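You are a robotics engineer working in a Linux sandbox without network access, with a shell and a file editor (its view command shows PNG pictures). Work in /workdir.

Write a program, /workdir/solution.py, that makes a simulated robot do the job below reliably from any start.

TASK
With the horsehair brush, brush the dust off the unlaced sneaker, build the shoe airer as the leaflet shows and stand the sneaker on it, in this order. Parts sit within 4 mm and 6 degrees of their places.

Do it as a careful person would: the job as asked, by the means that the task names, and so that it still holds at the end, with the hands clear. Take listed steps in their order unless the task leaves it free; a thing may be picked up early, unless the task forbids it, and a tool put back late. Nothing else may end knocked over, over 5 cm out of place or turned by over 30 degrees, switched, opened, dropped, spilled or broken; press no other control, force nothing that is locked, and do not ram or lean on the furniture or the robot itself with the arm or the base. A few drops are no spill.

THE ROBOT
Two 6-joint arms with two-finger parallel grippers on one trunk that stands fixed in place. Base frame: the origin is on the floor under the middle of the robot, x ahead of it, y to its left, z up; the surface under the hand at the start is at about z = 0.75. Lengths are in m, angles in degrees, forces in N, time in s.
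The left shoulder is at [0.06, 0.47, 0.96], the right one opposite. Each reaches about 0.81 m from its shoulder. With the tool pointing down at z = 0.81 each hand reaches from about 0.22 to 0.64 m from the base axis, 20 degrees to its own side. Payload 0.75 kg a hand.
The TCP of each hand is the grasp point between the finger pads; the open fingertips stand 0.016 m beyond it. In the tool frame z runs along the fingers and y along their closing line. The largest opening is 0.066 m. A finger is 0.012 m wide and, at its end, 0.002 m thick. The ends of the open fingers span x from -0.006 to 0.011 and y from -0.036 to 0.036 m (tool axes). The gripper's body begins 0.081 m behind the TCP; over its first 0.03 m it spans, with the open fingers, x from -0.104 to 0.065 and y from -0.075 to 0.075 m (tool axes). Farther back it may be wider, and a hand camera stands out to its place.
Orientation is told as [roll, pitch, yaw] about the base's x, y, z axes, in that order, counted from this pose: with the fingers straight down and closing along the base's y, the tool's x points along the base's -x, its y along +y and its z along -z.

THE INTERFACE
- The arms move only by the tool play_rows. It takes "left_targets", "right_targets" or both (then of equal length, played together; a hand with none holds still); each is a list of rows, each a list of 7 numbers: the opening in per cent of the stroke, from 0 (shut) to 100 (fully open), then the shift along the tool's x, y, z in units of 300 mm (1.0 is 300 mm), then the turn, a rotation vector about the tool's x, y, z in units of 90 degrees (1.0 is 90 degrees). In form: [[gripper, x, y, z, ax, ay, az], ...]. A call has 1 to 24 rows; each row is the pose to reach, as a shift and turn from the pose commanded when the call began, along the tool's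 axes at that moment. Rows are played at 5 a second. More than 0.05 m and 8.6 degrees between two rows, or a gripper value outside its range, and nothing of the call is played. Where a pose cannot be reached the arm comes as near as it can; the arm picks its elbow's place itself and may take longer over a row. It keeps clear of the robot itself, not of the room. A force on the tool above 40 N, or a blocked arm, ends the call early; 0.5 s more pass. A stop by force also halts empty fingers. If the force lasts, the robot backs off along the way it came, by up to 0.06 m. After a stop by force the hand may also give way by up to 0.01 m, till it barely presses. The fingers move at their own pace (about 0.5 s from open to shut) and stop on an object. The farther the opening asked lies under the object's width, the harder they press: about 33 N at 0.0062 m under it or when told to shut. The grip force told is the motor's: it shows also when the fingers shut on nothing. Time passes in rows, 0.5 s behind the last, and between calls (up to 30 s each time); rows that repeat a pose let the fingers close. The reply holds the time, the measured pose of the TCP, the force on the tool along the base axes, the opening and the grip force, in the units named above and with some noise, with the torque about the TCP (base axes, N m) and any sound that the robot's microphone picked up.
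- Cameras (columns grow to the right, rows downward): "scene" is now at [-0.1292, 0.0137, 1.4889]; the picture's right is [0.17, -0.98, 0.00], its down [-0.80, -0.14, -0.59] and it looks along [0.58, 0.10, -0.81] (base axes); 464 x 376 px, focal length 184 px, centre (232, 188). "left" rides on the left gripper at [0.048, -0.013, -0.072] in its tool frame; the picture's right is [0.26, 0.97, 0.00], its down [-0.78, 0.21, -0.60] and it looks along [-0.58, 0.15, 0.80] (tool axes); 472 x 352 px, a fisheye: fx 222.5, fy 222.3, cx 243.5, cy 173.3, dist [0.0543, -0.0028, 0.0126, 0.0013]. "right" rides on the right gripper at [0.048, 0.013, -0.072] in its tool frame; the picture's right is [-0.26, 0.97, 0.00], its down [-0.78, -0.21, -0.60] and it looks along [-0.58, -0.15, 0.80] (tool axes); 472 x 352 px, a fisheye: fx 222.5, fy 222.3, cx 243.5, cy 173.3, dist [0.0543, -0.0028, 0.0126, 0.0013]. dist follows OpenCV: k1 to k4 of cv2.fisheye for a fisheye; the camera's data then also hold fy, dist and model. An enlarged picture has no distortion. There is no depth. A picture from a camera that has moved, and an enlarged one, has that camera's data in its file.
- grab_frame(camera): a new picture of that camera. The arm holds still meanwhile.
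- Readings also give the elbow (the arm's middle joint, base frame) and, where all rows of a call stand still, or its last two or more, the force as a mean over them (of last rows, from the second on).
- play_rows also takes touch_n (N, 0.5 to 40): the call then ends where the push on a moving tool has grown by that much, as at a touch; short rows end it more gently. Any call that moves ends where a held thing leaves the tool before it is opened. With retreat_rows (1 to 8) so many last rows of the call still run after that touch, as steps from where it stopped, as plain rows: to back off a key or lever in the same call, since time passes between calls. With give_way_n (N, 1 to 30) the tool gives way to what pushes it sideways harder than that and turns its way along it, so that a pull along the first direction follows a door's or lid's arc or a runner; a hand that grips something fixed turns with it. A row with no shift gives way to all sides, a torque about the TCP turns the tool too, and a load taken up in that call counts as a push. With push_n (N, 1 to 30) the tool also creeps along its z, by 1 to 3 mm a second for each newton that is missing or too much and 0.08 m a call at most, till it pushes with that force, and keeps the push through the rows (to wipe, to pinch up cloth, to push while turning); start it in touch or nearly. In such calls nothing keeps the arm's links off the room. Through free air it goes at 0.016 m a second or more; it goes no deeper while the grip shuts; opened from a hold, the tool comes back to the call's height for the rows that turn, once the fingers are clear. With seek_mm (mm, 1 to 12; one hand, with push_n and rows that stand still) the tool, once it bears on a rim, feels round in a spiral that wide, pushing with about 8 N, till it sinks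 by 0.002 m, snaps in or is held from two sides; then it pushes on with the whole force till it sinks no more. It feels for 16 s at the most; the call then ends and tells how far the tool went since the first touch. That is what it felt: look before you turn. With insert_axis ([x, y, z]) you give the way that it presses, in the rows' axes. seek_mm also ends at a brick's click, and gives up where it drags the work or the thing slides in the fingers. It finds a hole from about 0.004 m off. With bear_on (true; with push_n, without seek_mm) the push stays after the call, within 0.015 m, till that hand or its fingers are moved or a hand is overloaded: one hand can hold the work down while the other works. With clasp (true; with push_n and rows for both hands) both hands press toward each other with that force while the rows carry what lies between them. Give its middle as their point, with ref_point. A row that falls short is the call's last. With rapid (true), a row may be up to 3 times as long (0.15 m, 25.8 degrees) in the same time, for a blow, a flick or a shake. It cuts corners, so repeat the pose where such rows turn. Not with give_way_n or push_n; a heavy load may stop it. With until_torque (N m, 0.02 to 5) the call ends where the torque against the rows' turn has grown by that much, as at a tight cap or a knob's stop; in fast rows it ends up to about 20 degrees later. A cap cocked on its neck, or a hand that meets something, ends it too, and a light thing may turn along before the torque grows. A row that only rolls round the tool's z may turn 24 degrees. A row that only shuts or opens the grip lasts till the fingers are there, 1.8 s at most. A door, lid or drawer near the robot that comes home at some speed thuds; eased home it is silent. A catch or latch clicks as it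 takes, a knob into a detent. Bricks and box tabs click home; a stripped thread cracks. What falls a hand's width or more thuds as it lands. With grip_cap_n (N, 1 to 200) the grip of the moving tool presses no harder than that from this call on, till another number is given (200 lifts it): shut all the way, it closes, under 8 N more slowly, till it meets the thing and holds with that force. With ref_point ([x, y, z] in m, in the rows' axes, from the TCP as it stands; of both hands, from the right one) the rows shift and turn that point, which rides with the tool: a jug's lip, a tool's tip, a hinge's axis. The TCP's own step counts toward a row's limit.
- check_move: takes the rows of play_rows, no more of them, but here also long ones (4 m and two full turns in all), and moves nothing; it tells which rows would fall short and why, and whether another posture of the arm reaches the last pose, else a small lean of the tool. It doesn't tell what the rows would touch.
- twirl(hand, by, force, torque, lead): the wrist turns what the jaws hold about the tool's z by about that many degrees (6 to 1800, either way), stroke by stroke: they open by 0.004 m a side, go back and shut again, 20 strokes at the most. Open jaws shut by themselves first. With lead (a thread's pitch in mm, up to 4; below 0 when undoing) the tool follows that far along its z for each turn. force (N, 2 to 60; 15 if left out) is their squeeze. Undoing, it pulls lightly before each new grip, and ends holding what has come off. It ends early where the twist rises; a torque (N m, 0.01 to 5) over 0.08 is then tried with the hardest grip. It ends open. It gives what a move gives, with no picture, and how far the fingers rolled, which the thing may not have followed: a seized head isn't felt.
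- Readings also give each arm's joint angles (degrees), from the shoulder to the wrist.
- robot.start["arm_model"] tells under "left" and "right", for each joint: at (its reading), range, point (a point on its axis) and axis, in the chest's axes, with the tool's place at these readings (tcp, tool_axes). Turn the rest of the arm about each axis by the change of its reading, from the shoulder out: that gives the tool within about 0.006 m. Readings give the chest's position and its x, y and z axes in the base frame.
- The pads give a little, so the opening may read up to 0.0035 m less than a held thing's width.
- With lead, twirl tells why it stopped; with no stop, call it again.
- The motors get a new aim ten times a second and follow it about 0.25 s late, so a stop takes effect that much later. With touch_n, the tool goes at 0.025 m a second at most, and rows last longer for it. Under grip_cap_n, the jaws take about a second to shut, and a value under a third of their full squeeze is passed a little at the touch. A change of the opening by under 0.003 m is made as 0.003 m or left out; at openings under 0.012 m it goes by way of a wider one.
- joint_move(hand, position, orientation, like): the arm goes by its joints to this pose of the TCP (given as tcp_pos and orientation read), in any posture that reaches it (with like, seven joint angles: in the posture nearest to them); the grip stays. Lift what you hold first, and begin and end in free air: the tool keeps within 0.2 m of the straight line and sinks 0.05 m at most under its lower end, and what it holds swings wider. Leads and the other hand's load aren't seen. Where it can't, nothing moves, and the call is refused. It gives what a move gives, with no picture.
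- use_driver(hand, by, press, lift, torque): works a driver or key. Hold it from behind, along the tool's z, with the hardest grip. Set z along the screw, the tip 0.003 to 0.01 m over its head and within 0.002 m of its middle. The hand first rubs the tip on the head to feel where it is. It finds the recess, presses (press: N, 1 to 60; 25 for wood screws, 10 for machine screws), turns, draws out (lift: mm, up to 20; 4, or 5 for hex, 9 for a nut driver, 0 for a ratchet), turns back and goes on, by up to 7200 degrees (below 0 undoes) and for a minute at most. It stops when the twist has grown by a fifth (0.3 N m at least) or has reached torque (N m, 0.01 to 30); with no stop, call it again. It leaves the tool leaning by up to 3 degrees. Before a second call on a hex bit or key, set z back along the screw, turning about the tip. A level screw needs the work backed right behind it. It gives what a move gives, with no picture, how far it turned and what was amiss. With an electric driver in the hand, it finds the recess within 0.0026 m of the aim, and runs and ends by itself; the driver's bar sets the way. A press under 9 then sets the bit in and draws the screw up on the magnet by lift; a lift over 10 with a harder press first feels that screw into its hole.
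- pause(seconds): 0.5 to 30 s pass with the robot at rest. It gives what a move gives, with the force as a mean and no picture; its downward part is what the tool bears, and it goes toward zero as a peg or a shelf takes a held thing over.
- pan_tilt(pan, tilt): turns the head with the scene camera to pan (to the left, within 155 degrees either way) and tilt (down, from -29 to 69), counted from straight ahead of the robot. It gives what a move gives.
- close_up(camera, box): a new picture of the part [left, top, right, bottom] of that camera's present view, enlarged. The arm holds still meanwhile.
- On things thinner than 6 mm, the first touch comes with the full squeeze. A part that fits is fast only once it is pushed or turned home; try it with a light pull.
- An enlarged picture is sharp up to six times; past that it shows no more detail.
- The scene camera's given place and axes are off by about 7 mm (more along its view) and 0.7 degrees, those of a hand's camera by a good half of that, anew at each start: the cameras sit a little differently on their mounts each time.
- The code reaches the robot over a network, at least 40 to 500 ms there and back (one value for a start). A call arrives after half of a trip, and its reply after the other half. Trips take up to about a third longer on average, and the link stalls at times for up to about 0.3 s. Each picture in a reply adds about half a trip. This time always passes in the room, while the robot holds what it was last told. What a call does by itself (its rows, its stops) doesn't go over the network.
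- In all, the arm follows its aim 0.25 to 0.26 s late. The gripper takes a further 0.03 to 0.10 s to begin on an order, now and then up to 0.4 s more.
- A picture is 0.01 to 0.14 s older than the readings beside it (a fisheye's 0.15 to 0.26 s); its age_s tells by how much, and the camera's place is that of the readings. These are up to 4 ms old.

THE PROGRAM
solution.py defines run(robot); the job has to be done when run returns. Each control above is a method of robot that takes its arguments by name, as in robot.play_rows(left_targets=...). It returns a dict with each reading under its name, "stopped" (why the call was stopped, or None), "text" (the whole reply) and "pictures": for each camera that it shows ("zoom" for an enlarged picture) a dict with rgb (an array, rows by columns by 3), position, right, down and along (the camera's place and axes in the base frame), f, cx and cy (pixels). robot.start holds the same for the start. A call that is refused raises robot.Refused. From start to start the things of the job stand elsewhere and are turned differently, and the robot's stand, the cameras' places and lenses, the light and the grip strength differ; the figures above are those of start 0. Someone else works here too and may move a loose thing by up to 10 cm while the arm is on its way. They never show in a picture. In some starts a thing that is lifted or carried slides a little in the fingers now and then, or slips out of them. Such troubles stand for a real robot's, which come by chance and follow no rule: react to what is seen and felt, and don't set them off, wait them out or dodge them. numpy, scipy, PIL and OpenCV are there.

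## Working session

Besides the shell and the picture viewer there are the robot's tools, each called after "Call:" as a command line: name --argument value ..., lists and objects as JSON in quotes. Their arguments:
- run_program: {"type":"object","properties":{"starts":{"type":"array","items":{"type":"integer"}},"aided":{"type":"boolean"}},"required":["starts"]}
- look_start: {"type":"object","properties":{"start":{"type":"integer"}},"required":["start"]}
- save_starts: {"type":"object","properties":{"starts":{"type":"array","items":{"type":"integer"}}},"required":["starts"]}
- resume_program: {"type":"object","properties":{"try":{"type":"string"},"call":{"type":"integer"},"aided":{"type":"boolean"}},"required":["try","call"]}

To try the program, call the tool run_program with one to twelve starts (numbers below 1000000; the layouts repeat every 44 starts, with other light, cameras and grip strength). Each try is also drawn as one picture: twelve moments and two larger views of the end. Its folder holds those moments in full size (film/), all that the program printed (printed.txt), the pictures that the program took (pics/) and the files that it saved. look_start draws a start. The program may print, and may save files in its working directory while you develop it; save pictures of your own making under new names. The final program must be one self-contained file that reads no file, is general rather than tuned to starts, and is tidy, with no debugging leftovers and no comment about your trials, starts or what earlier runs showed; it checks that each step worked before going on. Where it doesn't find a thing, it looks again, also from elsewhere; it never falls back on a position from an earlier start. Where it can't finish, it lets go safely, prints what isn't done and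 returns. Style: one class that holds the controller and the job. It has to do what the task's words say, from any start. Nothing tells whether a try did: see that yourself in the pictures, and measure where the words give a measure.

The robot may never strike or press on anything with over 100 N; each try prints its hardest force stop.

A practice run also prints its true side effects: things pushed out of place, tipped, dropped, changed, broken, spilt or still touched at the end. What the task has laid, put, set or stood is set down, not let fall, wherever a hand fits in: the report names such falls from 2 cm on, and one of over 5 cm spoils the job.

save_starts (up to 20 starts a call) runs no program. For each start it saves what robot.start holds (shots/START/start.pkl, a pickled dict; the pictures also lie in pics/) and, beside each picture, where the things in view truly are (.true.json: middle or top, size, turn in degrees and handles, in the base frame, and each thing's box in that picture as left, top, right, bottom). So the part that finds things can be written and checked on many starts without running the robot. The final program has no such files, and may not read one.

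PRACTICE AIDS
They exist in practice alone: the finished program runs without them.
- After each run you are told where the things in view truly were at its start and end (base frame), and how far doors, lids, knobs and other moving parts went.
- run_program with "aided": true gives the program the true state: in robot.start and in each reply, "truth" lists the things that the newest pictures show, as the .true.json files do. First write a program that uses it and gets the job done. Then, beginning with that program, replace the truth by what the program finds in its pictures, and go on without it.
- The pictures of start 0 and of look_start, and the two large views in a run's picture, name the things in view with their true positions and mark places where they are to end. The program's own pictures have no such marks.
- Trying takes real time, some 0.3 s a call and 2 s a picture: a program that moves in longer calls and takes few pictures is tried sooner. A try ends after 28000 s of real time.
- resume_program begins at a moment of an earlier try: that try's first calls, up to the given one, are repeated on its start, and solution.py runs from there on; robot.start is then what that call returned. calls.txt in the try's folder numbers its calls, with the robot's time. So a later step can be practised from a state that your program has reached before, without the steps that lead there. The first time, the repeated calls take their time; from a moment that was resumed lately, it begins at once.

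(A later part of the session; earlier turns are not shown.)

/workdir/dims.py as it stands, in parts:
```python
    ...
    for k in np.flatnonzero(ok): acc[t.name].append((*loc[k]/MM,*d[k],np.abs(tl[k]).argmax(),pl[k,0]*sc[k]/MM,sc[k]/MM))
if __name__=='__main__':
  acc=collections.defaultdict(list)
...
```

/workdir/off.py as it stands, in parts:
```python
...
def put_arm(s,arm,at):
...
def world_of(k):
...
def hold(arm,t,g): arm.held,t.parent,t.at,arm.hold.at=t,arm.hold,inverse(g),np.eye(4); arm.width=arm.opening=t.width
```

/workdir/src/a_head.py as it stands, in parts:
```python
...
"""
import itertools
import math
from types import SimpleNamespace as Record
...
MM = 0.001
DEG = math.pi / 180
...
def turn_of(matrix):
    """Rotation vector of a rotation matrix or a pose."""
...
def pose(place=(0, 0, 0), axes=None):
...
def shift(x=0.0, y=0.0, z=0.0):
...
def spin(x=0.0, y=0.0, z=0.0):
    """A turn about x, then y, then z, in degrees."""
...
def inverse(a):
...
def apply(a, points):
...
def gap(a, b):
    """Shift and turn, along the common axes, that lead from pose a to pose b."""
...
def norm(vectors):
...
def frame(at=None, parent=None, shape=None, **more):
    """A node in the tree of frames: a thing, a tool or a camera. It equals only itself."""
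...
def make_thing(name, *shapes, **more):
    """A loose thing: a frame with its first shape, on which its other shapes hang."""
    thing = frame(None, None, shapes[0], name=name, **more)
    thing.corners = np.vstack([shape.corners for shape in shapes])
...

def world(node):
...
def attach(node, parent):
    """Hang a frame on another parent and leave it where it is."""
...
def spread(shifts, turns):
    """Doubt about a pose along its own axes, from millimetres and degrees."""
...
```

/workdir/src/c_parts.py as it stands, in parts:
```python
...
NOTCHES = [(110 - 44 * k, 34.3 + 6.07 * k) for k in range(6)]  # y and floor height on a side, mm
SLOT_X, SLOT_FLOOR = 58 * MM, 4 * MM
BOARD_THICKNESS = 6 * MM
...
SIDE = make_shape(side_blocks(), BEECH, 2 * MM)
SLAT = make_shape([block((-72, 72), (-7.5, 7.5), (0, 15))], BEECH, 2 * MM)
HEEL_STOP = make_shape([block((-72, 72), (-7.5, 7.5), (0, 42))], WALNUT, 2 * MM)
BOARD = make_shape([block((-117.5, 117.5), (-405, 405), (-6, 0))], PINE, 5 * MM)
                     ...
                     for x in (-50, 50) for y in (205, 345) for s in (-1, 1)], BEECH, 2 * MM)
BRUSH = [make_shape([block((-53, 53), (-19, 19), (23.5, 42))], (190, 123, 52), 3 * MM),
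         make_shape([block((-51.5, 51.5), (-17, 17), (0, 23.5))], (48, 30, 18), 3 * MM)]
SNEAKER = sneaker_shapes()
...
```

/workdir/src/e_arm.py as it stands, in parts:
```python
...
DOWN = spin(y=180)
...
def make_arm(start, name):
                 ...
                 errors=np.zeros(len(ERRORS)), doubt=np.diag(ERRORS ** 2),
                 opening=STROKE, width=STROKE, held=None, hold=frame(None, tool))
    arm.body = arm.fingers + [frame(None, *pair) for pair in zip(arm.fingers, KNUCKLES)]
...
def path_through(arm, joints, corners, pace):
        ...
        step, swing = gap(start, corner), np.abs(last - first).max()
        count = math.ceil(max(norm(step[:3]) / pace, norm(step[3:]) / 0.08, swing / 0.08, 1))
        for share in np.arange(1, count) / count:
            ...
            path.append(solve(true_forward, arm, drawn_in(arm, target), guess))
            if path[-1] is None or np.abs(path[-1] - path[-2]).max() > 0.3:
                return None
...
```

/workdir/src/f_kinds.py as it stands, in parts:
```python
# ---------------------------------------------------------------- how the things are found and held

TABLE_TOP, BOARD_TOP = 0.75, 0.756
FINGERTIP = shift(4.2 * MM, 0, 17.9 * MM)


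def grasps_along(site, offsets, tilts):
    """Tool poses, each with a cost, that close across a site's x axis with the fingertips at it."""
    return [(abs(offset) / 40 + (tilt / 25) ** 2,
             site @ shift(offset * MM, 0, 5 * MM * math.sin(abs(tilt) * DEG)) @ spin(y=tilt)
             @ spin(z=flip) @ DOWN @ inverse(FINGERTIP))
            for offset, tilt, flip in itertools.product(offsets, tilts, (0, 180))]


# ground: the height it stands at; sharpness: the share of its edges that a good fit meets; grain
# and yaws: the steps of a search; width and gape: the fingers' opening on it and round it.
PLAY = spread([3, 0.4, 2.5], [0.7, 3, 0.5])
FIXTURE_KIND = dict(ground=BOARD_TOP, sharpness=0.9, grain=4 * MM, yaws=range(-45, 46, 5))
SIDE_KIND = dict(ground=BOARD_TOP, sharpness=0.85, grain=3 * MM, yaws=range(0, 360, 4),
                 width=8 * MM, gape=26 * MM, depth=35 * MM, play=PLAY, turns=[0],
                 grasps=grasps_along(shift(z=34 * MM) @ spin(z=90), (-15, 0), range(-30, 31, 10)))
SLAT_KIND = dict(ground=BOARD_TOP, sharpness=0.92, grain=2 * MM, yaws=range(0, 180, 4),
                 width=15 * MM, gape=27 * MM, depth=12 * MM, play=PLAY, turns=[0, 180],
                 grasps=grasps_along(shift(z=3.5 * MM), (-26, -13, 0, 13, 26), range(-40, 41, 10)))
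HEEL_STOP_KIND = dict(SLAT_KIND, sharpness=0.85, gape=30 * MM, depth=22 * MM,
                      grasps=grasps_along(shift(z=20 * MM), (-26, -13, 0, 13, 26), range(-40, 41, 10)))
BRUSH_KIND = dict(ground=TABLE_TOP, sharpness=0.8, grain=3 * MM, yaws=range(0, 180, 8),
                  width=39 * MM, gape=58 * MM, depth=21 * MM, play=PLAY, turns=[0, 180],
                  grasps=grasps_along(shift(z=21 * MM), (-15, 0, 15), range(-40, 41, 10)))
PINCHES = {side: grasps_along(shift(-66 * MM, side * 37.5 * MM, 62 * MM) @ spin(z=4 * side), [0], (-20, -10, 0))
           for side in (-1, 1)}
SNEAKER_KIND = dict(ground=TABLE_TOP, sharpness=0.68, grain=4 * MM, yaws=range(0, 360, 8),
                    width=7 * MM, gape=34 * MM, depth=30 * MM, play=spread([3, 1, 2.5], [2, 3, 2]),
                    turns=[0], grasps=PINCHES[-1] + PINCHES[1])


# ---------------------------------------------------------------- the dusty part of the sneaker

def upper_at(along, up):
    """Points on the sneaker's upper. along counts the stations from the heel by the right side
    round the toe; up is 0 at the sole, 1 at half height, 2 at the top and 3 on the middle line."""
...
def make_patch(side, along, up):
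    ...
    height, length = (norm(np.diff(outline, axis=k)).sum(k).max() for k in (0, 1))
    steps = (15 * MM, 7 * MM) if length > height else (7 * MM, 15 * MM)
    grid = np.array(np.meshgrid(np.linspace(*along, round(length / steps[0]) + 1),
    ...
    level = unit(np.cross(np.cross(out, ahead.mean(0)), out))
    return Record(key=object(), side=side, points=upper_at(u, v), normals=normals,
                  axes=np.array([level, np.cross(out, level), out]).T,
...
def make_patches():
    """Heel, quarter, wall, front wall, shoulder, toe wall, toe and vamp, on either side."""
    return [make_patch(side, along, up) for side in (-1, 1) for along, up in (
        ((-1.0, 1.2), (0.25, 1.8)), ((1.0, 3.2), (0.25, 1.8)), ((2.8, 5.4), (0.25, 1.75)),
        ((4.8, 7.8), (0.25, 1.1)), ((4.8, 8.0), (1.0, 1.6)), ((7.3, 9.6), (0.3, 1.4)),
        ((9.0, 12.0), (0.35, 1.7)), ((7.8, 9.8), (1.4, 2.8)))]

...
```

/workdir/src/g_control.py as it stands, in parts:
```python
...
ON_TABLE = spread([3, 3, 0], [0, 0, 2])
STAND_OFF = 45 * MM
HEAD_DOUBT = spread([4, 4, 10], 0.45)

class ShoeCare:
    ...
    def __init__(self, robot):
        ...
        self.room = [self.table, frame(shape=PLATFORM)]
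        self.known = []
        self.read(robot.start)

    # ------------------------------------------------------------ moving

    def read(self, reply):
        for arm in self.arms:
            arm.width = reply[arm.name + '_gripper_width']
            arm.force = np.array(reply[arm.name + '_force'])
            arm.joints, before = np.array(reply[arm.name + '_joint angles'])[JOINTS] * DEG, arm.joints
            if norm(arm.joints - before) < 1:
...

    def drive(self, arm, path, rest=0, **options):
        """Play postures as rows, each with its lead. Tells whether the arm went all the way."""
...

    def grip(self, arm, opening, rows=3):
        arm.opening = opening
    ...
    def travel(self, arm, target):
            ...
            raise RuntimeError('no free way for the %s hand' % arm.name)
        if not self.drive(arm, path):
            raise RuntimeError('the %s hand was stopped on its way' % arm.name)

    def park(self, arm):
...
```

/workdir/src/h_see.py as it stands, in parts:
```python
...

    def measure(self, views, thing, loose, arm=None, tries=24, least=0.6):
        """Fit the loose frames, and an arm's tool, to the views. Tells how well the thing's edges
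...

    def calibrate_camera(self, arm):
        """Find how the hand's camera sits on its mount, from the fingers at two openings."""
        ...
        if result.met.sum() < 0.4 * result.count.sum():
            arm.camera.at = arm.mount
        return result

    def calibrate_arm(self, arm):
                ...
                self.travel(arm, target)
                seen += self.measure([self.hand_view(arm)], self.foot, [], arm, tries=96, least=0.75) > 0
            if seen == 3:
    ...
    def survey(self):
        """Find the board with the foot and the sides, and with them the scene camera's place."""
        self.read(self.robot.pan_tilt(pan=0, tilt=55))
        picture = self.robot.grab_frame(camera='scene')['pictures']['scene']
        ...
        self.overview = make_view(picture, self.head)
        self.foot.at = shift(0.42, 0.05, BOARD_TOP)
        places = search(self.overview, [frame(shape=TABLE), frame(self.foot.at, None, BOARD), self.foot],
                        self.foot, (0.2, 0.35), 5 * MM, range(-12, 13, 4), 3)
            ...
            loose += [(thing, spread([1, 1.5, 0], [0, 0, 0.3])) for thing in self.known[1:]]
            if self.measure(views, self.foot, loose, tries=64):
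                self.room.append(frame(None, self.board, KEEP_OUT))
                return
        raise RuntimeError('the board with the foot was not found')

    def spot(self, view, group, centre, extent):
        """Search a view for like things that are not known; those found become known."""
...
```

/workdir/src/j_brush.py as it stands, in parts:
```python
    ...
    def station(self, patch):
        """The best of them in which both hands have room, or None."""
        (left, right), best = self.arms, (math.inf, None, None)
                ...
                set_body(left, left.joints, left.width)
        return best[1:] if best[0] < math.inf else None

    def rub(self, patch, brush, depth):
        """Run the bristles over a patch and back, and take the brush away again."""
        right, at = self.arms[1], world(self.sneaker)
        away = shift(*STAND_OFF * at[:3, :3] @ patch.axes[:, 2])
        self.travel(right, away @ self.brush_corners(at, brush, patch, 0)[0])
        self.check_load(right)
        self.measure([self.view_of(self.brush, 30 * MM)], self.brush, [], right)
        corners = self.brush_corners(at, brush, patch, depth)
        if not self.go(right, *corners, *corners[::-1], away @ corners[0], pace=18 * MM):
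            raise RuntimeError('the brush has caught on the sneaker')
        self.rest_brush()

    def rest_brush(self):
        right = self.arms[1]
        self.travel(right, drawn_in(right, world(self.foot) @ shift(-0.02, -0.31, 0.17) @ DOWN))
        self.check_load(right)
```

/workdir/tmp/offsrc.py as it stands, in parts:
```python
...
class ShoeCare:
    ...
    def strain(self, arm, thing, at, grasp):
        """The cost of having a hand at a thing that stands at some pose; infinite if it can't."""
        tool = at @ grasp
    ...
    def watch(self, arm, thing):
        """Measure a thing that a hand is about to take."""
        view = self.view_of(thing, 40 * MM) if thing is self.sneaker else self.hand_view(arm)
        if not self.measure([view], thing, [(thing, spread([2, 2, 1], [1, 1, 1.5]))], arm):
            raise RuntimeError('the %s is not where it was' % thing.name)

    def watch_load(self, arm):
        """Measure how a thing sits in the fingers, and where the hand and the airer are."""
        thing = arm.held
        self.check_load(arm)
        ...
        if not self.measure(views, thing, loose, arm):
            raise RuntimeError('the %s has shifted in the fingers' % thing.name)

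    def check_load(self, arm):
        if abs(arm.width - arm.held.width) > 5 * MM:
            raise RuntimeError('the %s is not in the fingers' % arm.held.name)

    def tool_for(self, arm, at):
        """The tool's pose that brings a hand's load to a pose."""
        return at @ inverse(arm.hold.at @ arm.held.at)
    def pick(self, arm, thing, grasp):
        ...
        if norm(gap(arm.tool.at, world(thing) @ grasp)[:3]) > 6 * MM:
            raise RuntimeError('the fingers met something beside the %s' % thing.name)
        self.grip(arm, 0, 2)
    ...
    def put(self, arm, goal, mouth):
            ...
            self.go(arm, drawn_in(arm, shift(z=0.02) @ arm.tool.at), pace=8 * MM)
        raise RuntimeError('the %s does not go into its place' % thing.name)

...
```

View /workdir/tmp/a.png

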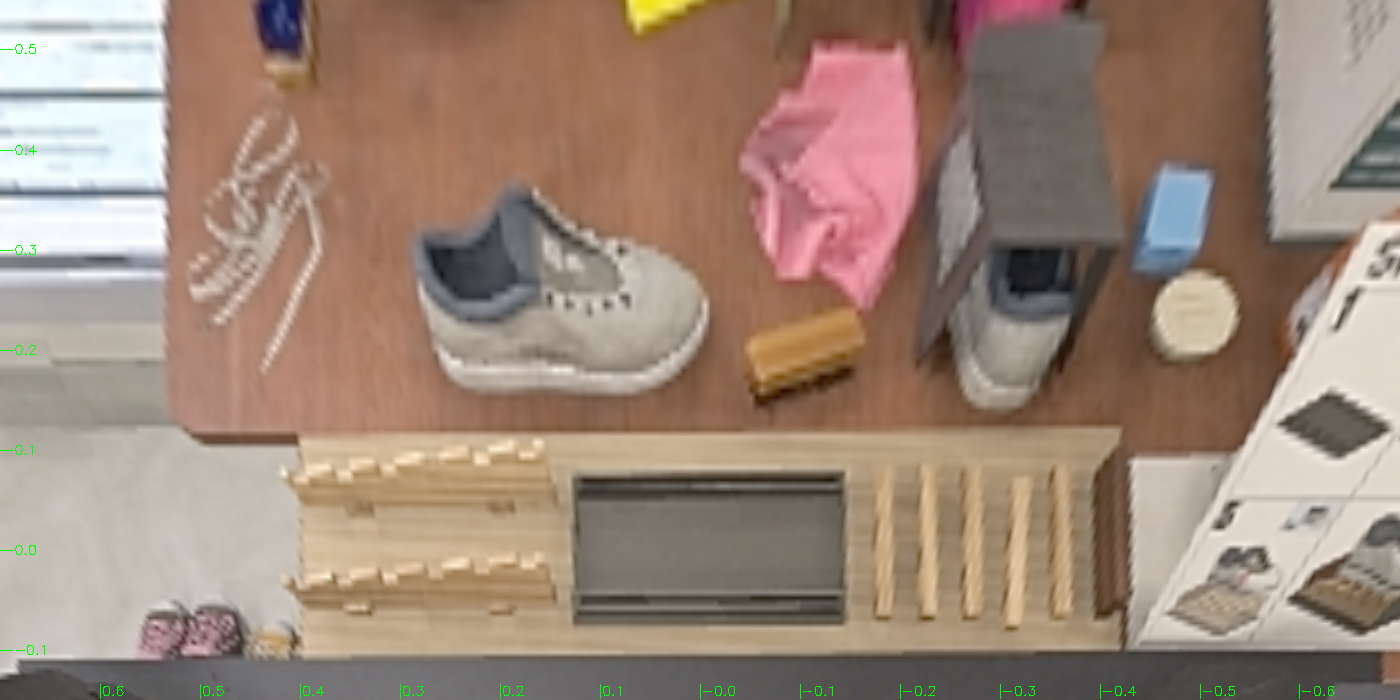

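```bash
cd /workdir && cp -r src tmp/src_before_job && python3 - <<'EOF'
import re
def sub(f,a,b,n=1):
    s=open(f).read(); assert a in s,(f,a); open(f,'w').write(s.replace(a,b,n))
sub('src/a_head.py','import itertools\n','import contextlib\nimport itertools\n')
sub('src/a_head.py','''    thing = frame(None, None, shapes[0], name=name, **more)''','''    thing = frame(None, None, shapes[0], name=name, home=None, **more)''')
sub('src/c_parts.py','SLAT = make_shape([block((-72, 72), (-7.5, 7.5), (0, 15))], BEECH, 2 * MM)','# The bars are 15 mm wide; their rounded edges show a little inside of that.\nSLAT = make_shape([block((-71.8, 71.8), (-7.1, 7.1), (0, 14.85))], BEECH, 2 * MM)')
sub('src/c_parts.py','block((-72, 72), (-7.5, 7.5), (0, 42))','block((-71.8, 71.8), (-7.1, 7.1), (0, 41.85))')
sub('src/c_parts.py','block((-53, 53), (-19, 19), (23.5, 42))','block((-53.2, 53.2), (-19.5, 19.5), (23.5, 41.6))')
sub('src/c_parts.py','block((-51.5, 51.5), (-17, 17), (0, 23.5))','block((-51.5, 51.5), (-17.5, 17.5), (0, 23.5))')
sub('src/e_arm.py','norm(step[3:]) / 0.08, swing / 0.08, 1))','norm(step[3:]) / 0.12, swing / 0.12, 1))')
sub('src/e_arm.py','.max() > 0.3:','.max() > 0.4:')
sub('src/e_arm.py','held=None, hold=frame(None, tool))','held=None, hold=frame(None, tool), origin=None)')
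s=open('src/f_kinds.py').read()
head='''# ---------------------------------------------------------------- how the things are found and held

TABLE_TOP, BOARD_TOP = 0.75, 0.756
FINGERTIP = shift(4.2 * MM, 0, 17.9 * MM)


def grasps_along(site, offsets, tilts, flips=(0, 0)):
    """Tool poses that close across a site's x axis with the fingertips at it. Each has a cost;
    flips gives that of having the hand's camera behind the fingers and ahead of them."""
    return [Record(key=object(), cost=abs(offset) / 40 + (tilt / 25) ** 2 + flips[flip],
                   at=site @ shift(offset * MM, 0, 5 * MM * math.sin(abs(tilt) * DEG))
                   @ spin(y=tilt) @ spin(z=180 * flip) @ DOWN @ inverse(FINGERTIP))
            for offset, tilt, flip in itertools.product(offsets, tilts, (0, 1))]


def leaning(angle):
    """The brush rolled onto an edge of its bristles, as a slanting hand takes and leaves it."""
    at = shift(z=32 * MM) @ spin(x=angle) @ shift(z=-32 * MM)
    return (angle / 10) ** 2, shift(z=-apply(at, BRUSH[1].corners)[:, 2].min()) @ at


# A search goes by grain and yaws; sharpness is the share of the edges that a good fit meets. The
# fingers are open by gape round a thing and by width on it, and reach down its sides by depth.
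# play: how it may shift in them. slack: how far from its place it may end.
FIXTURE_KIND = dict(sharpness=0.9, grain=4 * MM, yaws=range(-45, 46, 5))
PART_KIND = dict(play=spread([2, 0.3, 1.5], [0.5, 2, 0.4]), slack=4 * MM, leans=[leaning(0)])
SIDE_KIND = dict(PART_KIND, sharpness=0.85, grain=3 * MM, yaws=range(0, 360, 4),
                 gape=26 * MM, width=8 * MM, depth=35 * MM,
                 grasps=grasps_along(shift(z=34 * MM) @ spin(z=90), (-15, 0), range(-30, 31, 10)))
SLAT_KIND = dict(PART_KIND, sharpness=0.92, grain=2 * MM, yaws=range(0, 180, 4),
                 gape=27 * MM, width=15 * MM, depth=12 * MM,
                 grasps=grasps_along(shift(z=3.5 * MM), range(-26, 27, 13), range(-40, 41, 10)))
HEEL_STOP_KIND = dict(SLAT_KIND, sharpness=0.85, gape=30 * MM, depth=22 * MM,
                      grasps=grasps_along(shift(z=20 * MM), range(-26, 27, 13), range(-40, 41, 10)))
BRUSH_KIND = dict(PART_KIND, sharpness=0.8, grain=3 * MM, yaws=range(0, 180, 8), slack=8 * MM,
                  gape=58 * MM, width=39 * MM, depth=21 * MM,
                  leans=[leaning(angle) for angle in (0, -8, 8, -16, 16, -22, 22)],
                  grasps=grasps_along(shift(z=21 * MM), range(-24, 25, 12), range(-50, 51, 10)))
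BRUSHING_GRASPS = [grasp for grasp in BRUSH_KIND['grasps'] if grasp.cost < 2]
# The sneaker is pinched by the wall beside the ankle, on its right (-1) or its left side (1).
PINCHES = {side: grasps_along(shift(-66 * MM, side * 37.5 * MM, 62 * MM) @ spin(z=4 * side), [0],
                              (-20, -10), (1 - side, 1 + side)) for side in (-1, 1)}
SNEAKER_KIND = dict(PART_KIND, sharpness=0.68, grain=4 * MM, yaws=range(0, 360, 8), slack=9 * MM,
                    gape=34 * MM, width=7 * MM, depth=30 * MM, grasps=PINCHES[-1] + PINCHES[1],
                    play=spread([1.5, 1.2, 1.5], [3, 3, 2]))


# ---------------------------------------------------------------- places

def tipped(y, z, angle):
    """A side with its high end tipped down, from that end's shift in millimetres."""
    return shift(0, (y - 124.8) * MM, z * MM) @ spin(x=angle) @ shift(y=124.8 * MM)


# The ways into a place, as poses seen from it. A side is hardly shorter than its slot: one end
# goes in first and slides up to the slot's end, then the other end comes down.
LAY_DOWN = [shift(z=12 * MM), shift(z=-4 * MM)]
DROP_IN = [shift(z=z * MM) for z in (21, 14, 14, -2.5)]
SLIDE_IN = [tipped(*step) for step in ((5, 23, 3), (5, 17, 3), (5, 7, 3), (-2, 7, 3), (-2, 7, 3),
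                                       (-2, 7, 3), (-2, 6, 0), (0, -2.5, 0))]


def make_place(at, parent, entry=LAY_DOWN, cost=0):
    return frame(at, parent, entry=entry, cost=cost)


def sits(thing, places, share=1):
    return any(misplaced(thing, world(place)).max() < share * thing.slack for place in places)


'''
s=head+s[s.index('# ---------------------------------------------------------------- the dusty part'):]
s=s.replace("steps = (15 * MM, 7 * MM) if length > height else (7 * MM, 15 * MM)","steps = (20 * MM, 7 * MM) if length > height else (7 * MM, 20 * MM)")
s=s.replace("return Record(key=object(), side=side,","return Record(key=object(), side=side, gain=0,")
s=s.replace("shoulder, toe wall, toe and vamp,","shoulder, vamp, toe wall and toe,")
s=s.replace("""((4.8, 8.0), (1.0, 1.6)), ((7.3, 9.6), (0.3, 1.4)),
        ((9.0, 12.0), (0.35, 1.7)), ((7.8, 9.8), (1.4, 2.8)))]""","""((4.8, 8.0), (1.0, 1.6)), ((7.8, 9.8), (1.4, 2.8)),
        ((7.3, 9.6), (0.3, 1.4)), ((9.0, 12.0), (0.35, 1.7)))]""")
open('src/f_kinds.py','w').write(s)

f='src/g_control.py'
sub(f,"STAND_OFF = 45 * MM\n","STAND_OFF = 45 * MM  # of the brush from the sneaker, before and after a rub\n")
sub(f,"""        self.known = []
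""","""        self.known = []
        self.patches = make_patches()
        self.dusty = list(self.patches)
        self.pans = itertools.cycle((0, 15, -15))
        self.grasp, self.shunned = None, []
""")
s=open(f).read()
a=s.index('    def drive('); b=s.index('    def grip(')
s=s[:a]+'''    def drive(self, arm, path):
        """Play postures as rows, each with its lead."""
        start, old_trail = arm.joints, arm.trail
        bias = arm.aim - start - lead(arm, start, old_trail)
        place, trail, aims = start, old_trail, []
        for joints in path:
            moves = np.abs(joints - place) > 0.04 * DEG
            place, trail = np.where(moves, joints, place), np.where(moves, np.sign(joints - place), trail)
            if not aims and np.abs(trail - old_trail).max() > 1:
                aims.append(start + bias + lead(arm, start, trail))
            aims.append(place + bias + lead(arm, place, trail))
        self.play(arm, aims)
        arm.trail = trail

    def play(self, arm, aims):
        """Send the motors' aims as rows that aren't too long, and keep track of what is commanded."""
        chain = [arm.aim]
        for aim in aims:
            step = gap(forward(arm, chain[-1])[0], forward(arm, aim)[0])
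            count = 1 + int(max(norm(step[:3]) / 0.047, norm(step[3:]) / 0.14))
            chain += list(np.linspace(chain[-1], aim, count + 1)[1:])
        for first in range(1, len(chain), 24):
            part, start = chain[first:first + 24], arm.joints
            back = inverse(forward(arm, arm.aim)[0])
            steps = [gap(np.eye(4), back @ forward(arm, aim)[0]) for aim in part]
            rows = [[100 * arm.opening / STROKE, *step[:3] / 0.3, *step[3:] / (90 * DEG)]
                    for step in steps]
            reply = self.robot.play_rows(**{arm.name + '_targets': np.array(rows).tolist()})
            self.read(reply)
            if reply['stopped']:
                arm.trail = np.sign(arm.joints - start)
                arm.aim = arm.joints + lead(arm, arm.joints, arm.trail)
                raise RuntimeError('the %s hand was stopped' % arm.name)
            arm.aim = part[-1]

    def go(self, arm, *corners, pace=8 * MM):
        """Take the tool along straight lines through poses."""
        path = path_through(arm, arm.joints, corners, pace)
        if path is None:
            raise RuntimeError('a pose is out of the %s hand\\'s reach' % arm.name)
        self.drive(arm, path)

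    def lift(self, arm, height, pace=8 * MM):
        self.go(arm, drawn_in(arm, shift(z=height) @ arm.tool.at), pace=pace)

    def settle(self, arm):
        """Take the lead out of the motors' aim, so that an arm which is to stay doesn't creep on."""
        self.play(arm, [arm.aim - FRICTION * arm.trail])
        arm.trail = np.zeros(6)

'''+s[b:]
s=s.replace("""        if not self.drive(arm, path):
            raise RuntimeError('the %s hand was stopped on its way' % arm.name)
""","""        self.drive(arm, path)
""").replace("            arm.force = np.array(reply[arm.name + '_force'])\n","")
open(f,'w').write(s)

f='src/h_see.py'
s=open(f).read()
a=s.index('    def measure('); b=s.index('    def calibrate_camera(')
s=s[:a]+'''    def measure(self, views, things, loose, arm=None, tries=24, least=0.6):
        """Fit the loose frames, and an arm's tool, to the views. Tells whether enough of each
        thing's edges were met; if not, nothing changes."""
        free = list(loose)
        if arm:
            rates = tool_rates(arm)
            free.append((arm.tool, np.linalg.cholesky(rates @ arm.doubt @ rates.T)))
        homes = [node.at for node, _ in free]
        wanted = [part for other in self.known for part in other.parts] + (arm.fingers if arm else [])
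        result = fit(views, self.in_sight(), wanted, free, tries)
        for thing in things:
            own = [part in thing.parts for part in wanted]
            share = result.met[own].sum() / max(result.count[own].sum(), 20)
            if min(share, result.support + 0.1) < least * thing.sharpness:
                for (node, _), home in zip(free, homes):
                    node.at = home
                return False
        if arm:
            learn(arm, result.doubt[-1])
        return True

'''+s[b:]
s=s.replace("""            arm.camera.at = arm.mount
        return result
""","""            arm.camera.at = arm.mount
""").replace("self.measure([self.hand_view(arm)], self.foot, [], arm, tries=96, least=0.75) > 0","self.measure([self.hand_view(arm)], [self.foot], [], arm, tries=96, least=0.75)")
s=s.replace("pan_tilt(pan=0, tilt=55)","pan_tilt(pan=next(self.pans), tilt=55)").replace("if self.measure(views, self.foot, loose, tries=64):\n                self.room.append(frame(None, self.board, KEEP_OUT))","if self.measure(views, [self.foot], loose, tries=64):\n                self.room[2:] = [frame(None, self.board, KEEP_OUT)]")
s=s.replace("        self.foot.at = shift(0.42, 0.05, BOARD_TOP)\n","        self.foot.parent, self.foot.at = None, shift(0.42, 0.05, BOARD_TOP)\n")
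s=s.replace("        raise RuntimeError('the board with","        self.known = []\n        raise RuntimeError('the board with")
a=s.index('    def spot(')
s=s[:a]+'''    def grounded(self, at, eye):
        """A pose moved along the line of sight onto the table, the board or the foot."""
        floors = [self.table] + [thing for thing in (self.board, self.foot) if thing in self.known]
        height = 1 - cast(np.r_[at[:2, 3], 1], np.array([[0, 0, -1.0]]), floors)[0][0]
        ray = at[:3, 3] - eye
        return shift(*ray * (height - at[2, 3]) / ray[2]) @ at

    def spot(self, view, group, centre, extent):
        """Search a view for like things that are not known. Those found become known; the others
        are returned."""
        like = group[0]
        probe = make_thing(like.name, *(part.shape for part in like.parts))
        probe.at = shift(*centre[:2], (TABLE_TOP + BOARD_TOP) / 2)
        things, places = self.in_sight() + probe.parts, []
        for score, at in search(view, things, probe, extent, like.grain, like.yaws, 3 + 2 * len(group)):
            probe.at = self.grounded(at, world(view.camera)[:3, 3])
            if not any(overlap(probe, other) for other in self.known):
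                for scale, tries in ((2, 32), (1, 1)):
                    result = fit([view], things, probe.parts, [(probe, scale * ON_TABLE)], tries)
                share = result.met.sum() / max(result.count.sum(), 20) / like.sharpness
                if min(share, result.support / like.sharpness) > 0.75:
                    places.append((share + score, probe.at))
        missing = list(group)
        for _, probe.at in sorted(places, key=lambda place: -place[0]):
            if missing and not any(overlap(probe, other) for other in self.known):
                thing = missing.pop(0)
                flip = like.yaws.stop == 180 and world(thing)[:3, 0] @ probe.at[:3, 0] < 0
                thing.parent, thing.at = None, probe.at @ spin(z=180 * flip)
                self.known.append(thing)
        return missing

    def views_from_hands(self, centre):
        """Pictures of a spot from each empty hand that can get above it."""
        for arm in sorted(self.arms, key=lambda arm: norm(arm.points[1] - centre)):
            target = drawn_in(arm, shift(centre[0] - 0.03, centre[1], TABLE_TOP + 0.22) @ DOWN)
            if not arm.held and norm(target[:2, 3] - centre[:2]) < 0.22 and self.route(arm, target):
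                arm.opening = STROKE
                self.travel(arm, target)
                view = self.hand_view(arm)
                self.park(arm)
                yield view

    def find(self, group, centre, extent):
        """Find like things round a centre, else anywhere on and behind the board: with the scene
        camera, and after that with the hands' cameras."""
        self.known = [thing for thing in self.known if thing not in group]
        tiles = apply(world(self.board), list(itertools.product((0, 0.22), (-0.33, -0.11, 0.11, 0.33), [0])))
        areas = [(centre, extent)] + [(tile, (0.13, 0.13)) for tile in tiles[norm(tiles - centre).argsort()]]
        for by_hand, (middle, extent) in itertools.product((False, True), areas):
            reach = np.array(extent) + np.abs(group[0].shape.corners).max()
            middle = np.r_[middle[:2], TABLE_TOP]
            for view in self.views_from_hands(middle) if by_hand else [
                    self.head_view(middle + block((-1, 1), (-1, 1), (0, 1)) / MM * (*reach, 0.03))]:
                group = self.spot(view, group, middle, extent)
                if not group:
                    return
        raise RuntimeError('the %s was not found' % group[0].name)

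    def refresh(self, thing):
        """Measure a thing that no hand holds, and search for it if it isn't where it was."""
        if thing not in self.known or not self.measure([self.view_of(thing)], [thing],
                                                       [(thing, ON_TABLE)], least=0.75):
            self.find([thing], world(thing)[:3, 3], (0.12, 0.12))

'''
open(f,'w').write(s)
EOF
cat > src/i_handle.py <<'EOF'
    # ------------------------------------------------------------ places

    def slot(self, k):
        return [make_place(shift((2 * k - 1) * SLOT_X, 0, SLOT_FLOOR), self.foot, SLIDE_IN)]

    def notch(self, k):
        """Where a bar lies in a pair of notches, either way round."""
        ends = [apply(inverse(world(self.foot)) @ world(side), np.r_[0, NOTCHES[k]] * MM)
                for side in self.sides]
        yaw = math.atan2(*(ends[1] - ends[0])[1::-1]) / DEG
        middle = shift(0, (ends[0][1] + ends[1][1]) / 2, SLOT_FLOOR + NOTCHES[k][1] * MM)
        return [make_place(middle @ spin(z=yaw + flip), self.foot, DROP_IN) for flip in (0, 180)]

    def perch(self):
        """Where the sneaker stands: toe up the slope of the slats, heel at the heel stop."""
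        return [make_place(shift(0, -33.6 * MM, 72.9 * MM) @ spin(y=-7.85, z=-90), self.foot)]

    def brush_places(self):
        """Where the brush was, and near enough to that for a hand that hardly reaches."""
        home = world(self.brush.home)
        return self.vacant(self.brush, [
            make_place(shift(x, y) @ home, None, [step @ lean for step in LAY_DOWN],
                       cost + math.hypot(x, y) / 0.01)
            for x, y in ((0, 0), (-0.012, 0), (-0.025, 0), (-0.015, -0.02), (-0.015, 0.02))
            for cost, lean in self.brush.leans[:5]])

    def shelves(self, thing):
        """Where a thing may wait for another hand or another grasp."""
        if thing is self.sneaker:
            return self.vacant(thing, [
                make_place(shift(x, y, -BOARD_THICKNESS) @ spin(z=yaw), self.board, cost=5 * (x - y + 0.05))
                for x in (0.19, 0.22) for y in (0.14, 0.18, 0.22) for yaw in (-105, -90, -75, 75, 90, 105)])
        if thing is self.brush:
            return [make_place(shift(0, y, SLOT_FLOOR) @ spin(z=yaw), self.foot)
                    for y in (-0.06, 0, 0.06) for yaw in (-110, -90, -70, 70, 90, 110)]
        if thing in self.sides:
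            return []
        flat = [make_place(shift(-0.02, -0.175) @ spin(z=yaw), self.board) for yaw in (0, 180)]
        return self.vacant(thing, flat + [place for k in range(1, 6) for place in self.notch(k)],
                           [self.board] + self.sides)

    def vacant(self, thing, places, supports=()):
        """The places at which a thing is clear of all others, and of the brush's own place."""
        others = [other for other in self.known if other is not thing and other not in supports]
        if self.brush.home and thing is not self.brush:
            others.append(frame(None, self.brush.home, self.brush.shape))
        return [place for place in places if all(
            distance(frame(None, place, part.shape), other, 9 * MM) > 8 * MM
            for part in thing.parts[:2] for other in others)]

    # ------------------------------------------------------------ planning

    def strain(self, arm, thing, at, grasp):
        """The cost of having a hand at a thing that stands at some pose; infinite if it can't."""
        tool = at @ grasp
        joints = joints_for(arm, tool)
        if joints is None or joints_for(arm, shift(z=0.045) @ tool) is None:
            return math.inf
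        before = arm.held, thing.parent, thing.at
        arm.held, thing.parent, thing.at = None, None, at
        room = self.clearance(arm, joints, thing.gape, [self.table, self.board] + thing.parts, 15 * MM)
        arm.held, thing.parent, thing.at = before
        if room < 2 * MM:
            return math.inf
        return 30 * MM / room - 2 + max(0, stretch(arm, tool) - 0.57) / 0.015 + abs(joints[5]) / 2

    def holds(self, thing, start, arms, grasps):
        """The ways to get hold of a thing at a pose, or where it is if none is given. Each comes
        with the least that it can cost, the cheapest first."""
        for arm in arms:
            if start is None and arm.held is thing:
                return [(0, arm, Record(at=inverse(arm.hold.at @ thing.at), cost=0), None)]
        free = [arm for arm in arms if arm.held is None or arm.held is thing]
        return sorted(((grasp.cost + 2 * self.shunned.count(grasp), arm, grasp, thing.leans)
                       for arm in free for grasp in grasps or thing.grasps), key=lambda way: way[0])

    def plan(self, thing, places, arms, grasps=None, start=None):
        """The cheapest way for one hand to take a thing to one of some places, or just to take it."""
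        best = Record(cost=math.inf)
        holds, start = self.holds(thing, start, arms, grasps), world(thing) if start is None else start
        for least, arm, grasp, leans in holds:
            cost, lean = math.inf if leans else 0, None
            for more, tilt in leans or ():
                if least + more < min(cost, best.cost - 0.5):
                    total = least + more + self.strain(arm, thing, start @ tilt, grasp.at)
                    cost, lean = (total, tilt) if total < cost else (cost, lean)
            for place in sorted(places, key=lambda place: place.cost) or [None]:
                total = cost
                if place and cost + place.cost < best.cost - 0.5:
                    goal = world(place) @ place.entry[-1]
                    total += place.cost + self.strain(arm, thing, goal, grasp.at)
                    total += norm(turn_of(goal @ inverse(start))) / 3
                elif place:
                    break
                if total < best.cost:
                    best = Record(cost=total, arm=arm, grasp=grasp, lean=lean, place=place)
        return best

    # ------------------------------------------------------------ handling

    def watch(self, arm, thing):
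        """Measure a thing that a hand is about to take."""
        view = self.view_of(thing, 40 * MM) if thing is self.sneaker else self.hand_view(arm)
        if not self.measure([view], [thing], [(thing, spread([2, 2, 0.3], [0.2, 0.2, 1.5]))], arm):
            raise RuntimeError('the %s is not where it was' % thing.name)

    def watch_load(self, arm, place=None):
        """Measure how a thing sits in the fingers, and where the hand and the airer are.
        Returns the last picture."""
        thing = arm.held
        self.check_load(arm)
        views = [] if thing is self.sneaker else [self.hand_view(arm)]
        if place or not views:
            views.append(self.view_of(thing, 30 * MM if place else 5 * MM))
        things, loose = [thing], [(arm.hold, thing.play)]
        if place and place.parent is self.foot:
            things.append(self.foot)
            loose.append((self.foot, spread([1, 1, 0], [0, 0, 0.4])))
        for scale, tries, least in ((1, 24, 0.75), (4, 96, 0.75), (1, 24, 0.55)):
            if self.measure(views, things, [(node, scale * doubt) for node, doubt in loose], arm, tries, least):
                return views[-1]
        raise RuntimeError('the %s has shifted in the fingers' % thing.name)

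    def has_load(self, arm):
        return abs(arm.width - arm.held.width) < 5 * MM

    def check_load(self, arm):
        if not self.has_load(arm):
            raise RuntimeError('the %s is not in the fingers' % arm.held.name)

    def tool_for(self, arm, at):
        """The tool's pose that brings a hand's load to a pose."""
        return at @ inverse(arm.hold.at @ arm.held.at)

    def pick(self, thing, way):
        arm, self.grasp = way.arm, way.grasp

        def above(height):
            return shift(z=height) @ world(thing) @ way.lean @ way.grasp.at

        arm.opening = thing.gape
        self.travel(arm, drawn_in(arm, above(thing.depth + 0.03)))
        self.watch(arm, thing)
        self.go(arm, above(thing.depth + 0.008), pace=10 * MM)
        self.watch(arm, thing)
        self.go(arm, above(thing.depth + 0.002), above(0), pace=6 * MM)
        if norm(gap(arm.tool.at, above(0))[:3]) > 3 * MM:
            self.go(arm, above(0))
        if norm(gap(arm.tool.at, above(0))[:3]) > 6 * MM:
            raise RuntimeError('the fingers met something beside the %s' % thing.name)
        self.grip(arm, 0, 2)
        arm.origin = make_place(thing.at, thing.parent, [step @ way.lean for step in DROP_IN])
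        arm.held, thing.parent, thing.at, arm.hold.at = thing, arm.hold, inverse(way.grasp.at), np.eye(4)
        self.check_load(arm)
        thing.home = thing.home or arm.origin
        self.lift(arm, 0.03)

    def put(self, arm, place):
        """Lower the load into a place, and let go once it is down."""
        thing = arm.held

        def way_in(aside=0):
            return [self.tool_for(arm, world(place) @ shift(aside, aside) @ step) for step in place.entry]

        self.travel(arm, drawn_in(arm, shift(z=0.025) @ way_in()[0]))
        for aside in np.array([0, 0, 1, -1, 0, 1.8, -1.8]) * MM:
            self.watch_load(arm, place)
            self.go(arm, way_in(aside)[0])
            self.watch_load(arm, place)
            self.go(arm, *way_in(aside)[1:], pace=3.5 * MM)
            self.watch_load(arm, place)
            if misplaced(thing, world(place) @ place.entry[-1])[2] < thing.slack + 3 * MM:
                return self.release(arm, place)
            self.lift(arm, 0.03)
        raise RuntimeError('the %s does not go into its place' % thing.name)

    def release(self, arm, place):
        thing, arm.held = arm.held, None
        thing.parent, thing.at = place.parent, place.at
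        self.grip(arm, thing.gape)
        self.lift(arm, thing.depth + 0.02, 10 * MM)
        self.park(arm)
        self.refresh(thing)

    def carry(self, thing, way):
        if way.cost == math.inf:
            raise RuntimeError('no hand can take the %s where it is to go' % thing.name)
        if way.arm.held is not thing:
            self.pick(thing, way)
        if way.place:
            self.put(way.arm, way.place)

    def shelve(self, thing, places, arms, grasps=None):
        """Set a thing down where one of the given hands can take it on as is asked."""
        shelves = self.shelves(thing)
        for shelf in shelves:
            shelf.cost += self.plan(thing, places, arms, grasps, world(shelf)).cost
        self.carry(thing, self.plan(thing, shelves, self.arms) if shelves else Record(cost=math.inf))

    def bring(self, thing, places, arms, grasps=None):
        """Take a thing to one of some places, or with none given just take it; by way of a shelf
        if one grasp can't do that."""
        if all(arm.held is not thing for arm in self.arms):
            self.refresh(thing)
        way = self.plan(thing, places, arms, grasps)
        if way.cost == math.inf:
            self.shelve(thing, places, arms, grasps)
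            way = self.plan(thing, places, arms, grasps)
        self.carry(thing, way)
        return way

EOF
python3 - <<'EOF'
f='/workdir/src/j_brush.py'
s=open(f).read().lstrip('\n')
s=s.replace('"""The best of them in which both hands have room, or None."""','"""The best of them in which both hands have room."""')
s=s.replace("        return best[1:] if best[0] < math.inf else None\n","""        if best[0] == math.inf:
            raise RuntimeError('the brush does not reach a part of the sneaker')
        return best[1:]
""")
s=s[:s.index('    def rub(')]+'''    def rub(self, patch, brush, depth):
        """Run the bristles over a patch and, a little deeper, back; then take the brush away."""
        right, at = self.arms[1], world(self.sneaker)
        there, back = (self.brush_corners(at, brush, patch, depth + more) for more in (0, 2 * MM))
        clear = shift(*(STAND_OFF + depth) * at[:3, :3] @ patch.axes[:, 2]) @ there[0]
        self.travel(right, clear)
        self.check_load(right)
        self.go(right, *there, *back[::-1], clear, pace=25 * MM)
        self.rest_brush()

    def rest_brush(self):
        right = self.arms[1]
        self.travel(right, drawn_in(right, world(self.board) @ shift(-0.02, -0.31, 0.17) @ DOWN))
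        self.check_load(right)

    def hue(self, patch):
        """How blue a patch looks. The dust is beige, so this grows as it comes off."""
        view = self.watch_load(self.arms[0])
        pixels = project(view, apply(world(self.sneaker), patch.spots))[0]
        colours = sample(cv2.GaussianBlur(view.rgb, (0, 0), 1.5), pixels[None])[0] + 1
        return np.log(colours[:, 2] / colours[:, 0]).mean()

    def clean(self, patch):
        """Brush a patch, each time more firmly, till its hue has changed and changes no more."""
        left, right = self.arms
        self.watch_load(right)
        at, brush = self.station(patch)
        self.travel(left, self.tool_for(left, at))
        self.settle(left)
        hue = self.hue(patch)
        for depth in (8, 10, 12, 14):
            self.rub(patch, brush, depth * MM)
            change = self.hue(patch) - hue
            hue, patch.gain = hue + change, patch.gain + change
            if patch.gain > 0.008 and change < 0.004:
                break
        self.dusty.remove(patch)

'''
open(f,'w').write(s)
EOF
cat > src/k_job.py <<'EOF'
    # ------------------------------------------------------------ the job

    def prepare(self):
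        """Get the hands out of the way, find the things and calibrate cameras and arms."""
        for arm in self.arms[::-1]:
            self.calibrate_camera(arm)
            self.lift(arm, max(PARKED[arm.name][2, 3] - arm.tool.at[2, 3], 0), 25 * MM)
            self.park(arm)
        self.survey()
        for group, centre, extent in ((self.slats, (0.01, -0.26, 0), (0.1, 0.13)),
                                      ([self.heel_stop], (0.01, -0.32, 0), (0.1, 0.1)),
                                      ([self.brush], (0.2, -0.1, 0), (0.1, 0.12)),
                                      ([self.sneaker], (0.25, 0.15, 0), (0.12, 0.16))):
            self.find(group, apply(world(self.board), centre), extent)
        for arm in self.arms:
            self.calibrate_arm(arm)

    def brush_sneaker(self):
        """The left hand holds the sneaker by one wall while the right one brushes the other side."""
        left, right = self.arms
        while self.dusty:
            if not right.held:
                self.bring(self.brush, [], [right], BRUSHING_GRASPS)
                self.rest_brush()
            sides = {patch.side for patch in self.dusty}
            grasps = [grasp for side in sides for grasp in PINCHES[-side]]
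            if left.held:
                self.shelve(self.sneaker, [], [left], grasps)
            grasp = self.bring(self.sneaker, [], [left], grasps).grasp
            self.watch_load(left)
            for patch in [patch for patch in self.dusty if grasp in PINCHES[-patch.side]]:
                self.clean(patch)
        if left.held:
            self.shelve(self.sneaker, self.perch(), [left])
        if np.median([patch.gain for patch in self.patches]) < 0.008:
            raise RuntimeError('the sneaker looks as dusty as before')

    def return_brush(self):
        if self.arms[1].held or norm(gap(world(self.brush), world(self.brush.home))[:3]) > 0.04:
            places = self.brush_places()
            if not places:
                raise RuntimeError('the place of the brush is taken')
            self.bring(self.brush, places, self.arms)
        offset = gap(world(self.brush), world(self.brush.home))
        if norm(offset[:3]) > 0.04 or norm(offset[3:]) > 25 * DEG:
            raise RuntimeError('the brush is not back in its place')

    def install(self, group, places):
        """Bring the nearest of some like things to a place, till one sits there."""
        for share in (0.7, 0.7, 0.7, 0.85, 1):
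            if any(thing in self.known and sits(thing, places, share) for thing in group):
                return
            if share < 1:
                goal = world(places[0])[:3, 3]
                self.bring(min(group, key=lambda thing: norm(world(thing)[:3, 3] - goal)), places, self.arms)
        raise RuntimeError('the %s does not sit in its place' % group[0].name)

    def build_airer(self):
        """As the leaflet shows: the sides, the heel stop at their low end, and the five slats."""
        self.refresh(self.foot)
        for k in (1, 0):
            self.install([self.sides[k]], self.slot(k))
        self.install([self.heel_stop], self.notch(0))
        loose = list(self.slats)
        for k in range(1, 6):
            self.install(loose, self.notch(k))
            loose = [slat for slat in loose if not sits(slat, self.notch(k))]

    def stand_sneaker(self):
        self.install([self.sneaker], self.perch())

    def let_go(self, arm):
        """Set down what a hand holds, if need be without seeing it, and park the hand."""
        if arm.held and not self.has_load(arm):
            attach(arm.held, None)
            self.known.remove(arm.held)
            arm.held = None
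        if arm.held:
            thing = arm.held
            way = self.plan(thing, [arm.origin] + self.shelves(thing), [arm])
            place = way.place if way.cost < math.inf else arm.origin
            with contextlib.suppress(RuntimeError):
                self.put(arm, place)
            if arm.held:
                steps = [drawn_in(arm, self.tool_for(arm, world(place) @ step)) for step in place.entry]
                self.travel(arm, drawn_in(arm, shift(z=0.025) @ steps[0]))
                self.go(arm, *steps, pace=4 * MM)
                self.release(arm, place)
        self.park(arm)

    def recover(self):
        """After a mishap: empty and park both hands, and look at everything anew."""
        self.shunned.append(self.grasp)
        for arm in self.arms:
            self.let_go(arm)
        for thing in [thing for thing in self.known if thing is not self.board]:
            with contextlib.suppress(RuntimeError):
                self.refresh(thing)

    def insist(self, step):
        """Do a step, which goes on from wherever it has got to. Returns the trouble, if it lasts."""
        for attempt in range(8):
            try:
                if attempt:
                    self.recover()
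                return step()
            except (RuntimeError, self.robot.Refused) as error:
                trouble = str(error)
        return trouble

    def work(self):
        steps = {'finding the things': self.prepare, 'brushing the sneaker': self.brush_sneaker,
                 'putting the brush back': self.return_brush, 'building the airer': self.build_airer,
                 'standing the sneaker on the airer': self.stand_sneaker}
        for k, step in enumerate(steps.values()):
            trouble = self.insist(step)
            if trouble:
                for arm in self.arms:
                    with contextlib.suppress(RuntimeError, self.robot.Refused):
                        self.let_go(arm)
                print('Stopped, as %s. Not done: %s.' % (trouble, ', '.join(list(steps)[k:])))
                return
        print('The sneaker is brushed and stands on the airer.')
EOF
printf '\n\ndef run(robot):\n    ShoeCare(robot).work()\n' > src/z_run.py
cat > mock.py <<'EOF'
# kinematic mock of the whole job: ./py mock.py layouts...
from off import *
import random
class Mock(ShoeCare):
    t=0; pics=0
    def drive(s,arm,path):
        s.t+=len(path)*.2+.8*(1+len(path)//24); arm.joints=path[-1]; set_body(arm,arm.joints,arm.width)
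    def grip(s,arm,o,rows=3): s.t+=1.4; arm.opening=o; arm.width=o if o else s._w
    def settle(s,arm): s.t+=1
    def hand_view(s,arm): s.pics+=1; s.t+=.4
    def view_of(s,*a): s.pics+=1; s.t+=.4; return 1
    def measure(s,*a,**k): s.t+=.4; return True
    def hue(s,p): s.watch_load(s.arms[0]); p.n=getattr(p,'n',0)+1; return .02*(p.n>1)
    def pick(s,thing,way):
        s._w=thing.width; way.arm.width=thing.gape; g=way.grasp.at
        s.out.append('%s:%s%.0f'%(thing.name[:5],way.arm.name[0].upper(),way.cost)+('/lean%.0f'%(turn_of(way.lean)[0]/DEG) if abs(way.lean[1,2])>.01 else '')); super().pick(thing,way)
    def put(s,arm,place):
        s.out.append('>%.0f,%.0f'%tuple((inverse(world(s.board))@world(place))[:2,3]/MM)); super().put(arm,place)
    def clean(s,p):
        super().clean(p); L=s.arms[0]
        if p.axes[2,2]>.35 and s.slip<14: s.slip+=4; L.hold.at=L.hold.at@L.held.at@shift(-.066,0,.075)@spin(y=4)@shift(.066,0,-.075)@inverse(L.held.at)
        if sum(q.side==p.side for q in s.dusty)==0: s.slip=0
def trial(k,steps,seed=None):
    s=world_of(k); s.__class__=Mock; s.out=[]; s.slip=0; t0=time.process_time()
    if seed is not None:
        r=np.random.default_rng(seed)
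        for a in s.arms: a.errors[:6]=r.normal(size=6)*ERRORS[:6]; a.errors[-3:]=r.normal(size=3)*5*MM; put_arm(s,a,PARKED[a.name])
    have=[t for t in s.slats+[s.heel_stop] if t in s.known]
    for t,y in zip(s.slats+[s.heel_stop],(-.17,-.213,-.256,-.299,-.342,-.385)):
        if t not in s.known:
            for y in (-.385,-.342,-.299,-.256,-.213,-.17):
                t.at=world(s.board)@shift(0,y)
                if all(distance(t,o,.02)>.01 for o in have): break
            s.known.append(t); have.append(t)
    for st in steps:
        t1=s.t
        try:
            if st=='quick_brush': s.dusty=[p for i,p in enumerate(s.patches) if i%8==2]; [setattr(p,'gain',1) for p in s.patches]; s.brush_sneaker()
            else: getattr(s,st)()
            s.out.append('[%.0fs]'%(s.t-t1))
        except RuntimeError as e:
            s.out.append('FAIL %s: %s'%(st,e)); s.out.append(' < '.join(f.name for f in traceback.extract_tb(e.__traceback__)[:0:-1])); pickle.dump({k:v for k,v in s.__dict__.items() if k!='robot'},open('/workdir/tmp/fail%d.pkl'%k,'wb')); break
    print(k,' '.join(s.out),'cpu %.0f pics %d'%(time.process_time()-t0,s.pics),flush=True); return s
if __name__=='__main__':
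    steps=[{'b':'brush_sneaker','q':'quick_brush','r':'return_brush','a':'build_airer','s':'stand_sneaker'}[c] for c in sys.argv[1]]
    for k in sys.argv[2:]: trial(int(k),steps,int(k))
EOF
(./py mock.py qras 0 2 4 6 8 10 12 14 16 18 > tmp/m0.txt 2>&1 &) ; timeout 500 ./py mock.py qras 1 3 5 7 9 11 13 15 17 19 > tmp/m1.txt 2>&1; sleep 5; cat tmp/m0.txt tmp/m1.txt | cut -c1-520
```

```text
Traceback (most recent call last):
  File "/workdir/mock.py", line 46, in <module>
    for k in sys.argv[2:]: trial(int(k),steps,int(k))
                           ~~~~~^^^^^^^^^^^^^^^^^^^^^
  File "/workdir/mock.py", line 24, in trial
    s=world_of(k); s.__class__=Mock; s.out=[]; s.slip=0; t0=time.process_time()
  File "/workdir/off.py", line 20, in world_of
    for t,x in zip(ts,T.get(n,[])): t.at=shift(*x['centre'][:2],t.ground)@spin(z=x['yaw']+o); s.known.append(t)
                                                                ^^^^^^^^
AttributeError: 'types.SimpleNamespace' object has no attribute 'ground'
Traceback (most recent call last):
  File "/workdir/mock.py", line 46, in <module>
    for k in sys.argv[2:]: trial(int(k),steps,int(k))
                           ~~~~~^^^^^^^^^^^^^^^^^^^^^
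  File "/workdir/mock.py", line 24, in trial
    s=world_of(k); s.__class__=Mock; s.out=[]; s.slip=0; t0=time.process_time()
  File "/workdir/off.py", line 20, in world_of
    for t,x in zip(ts,T.get(n,[])): t.at=shift(*x['centre'][:2],t.ground)@spin(z=x['yaw']+o); s.known.append(t)
                                                                ^^^^^^^^
AttributeError: 'types.SimpleNamespace' object has no attribute 'ground'
```

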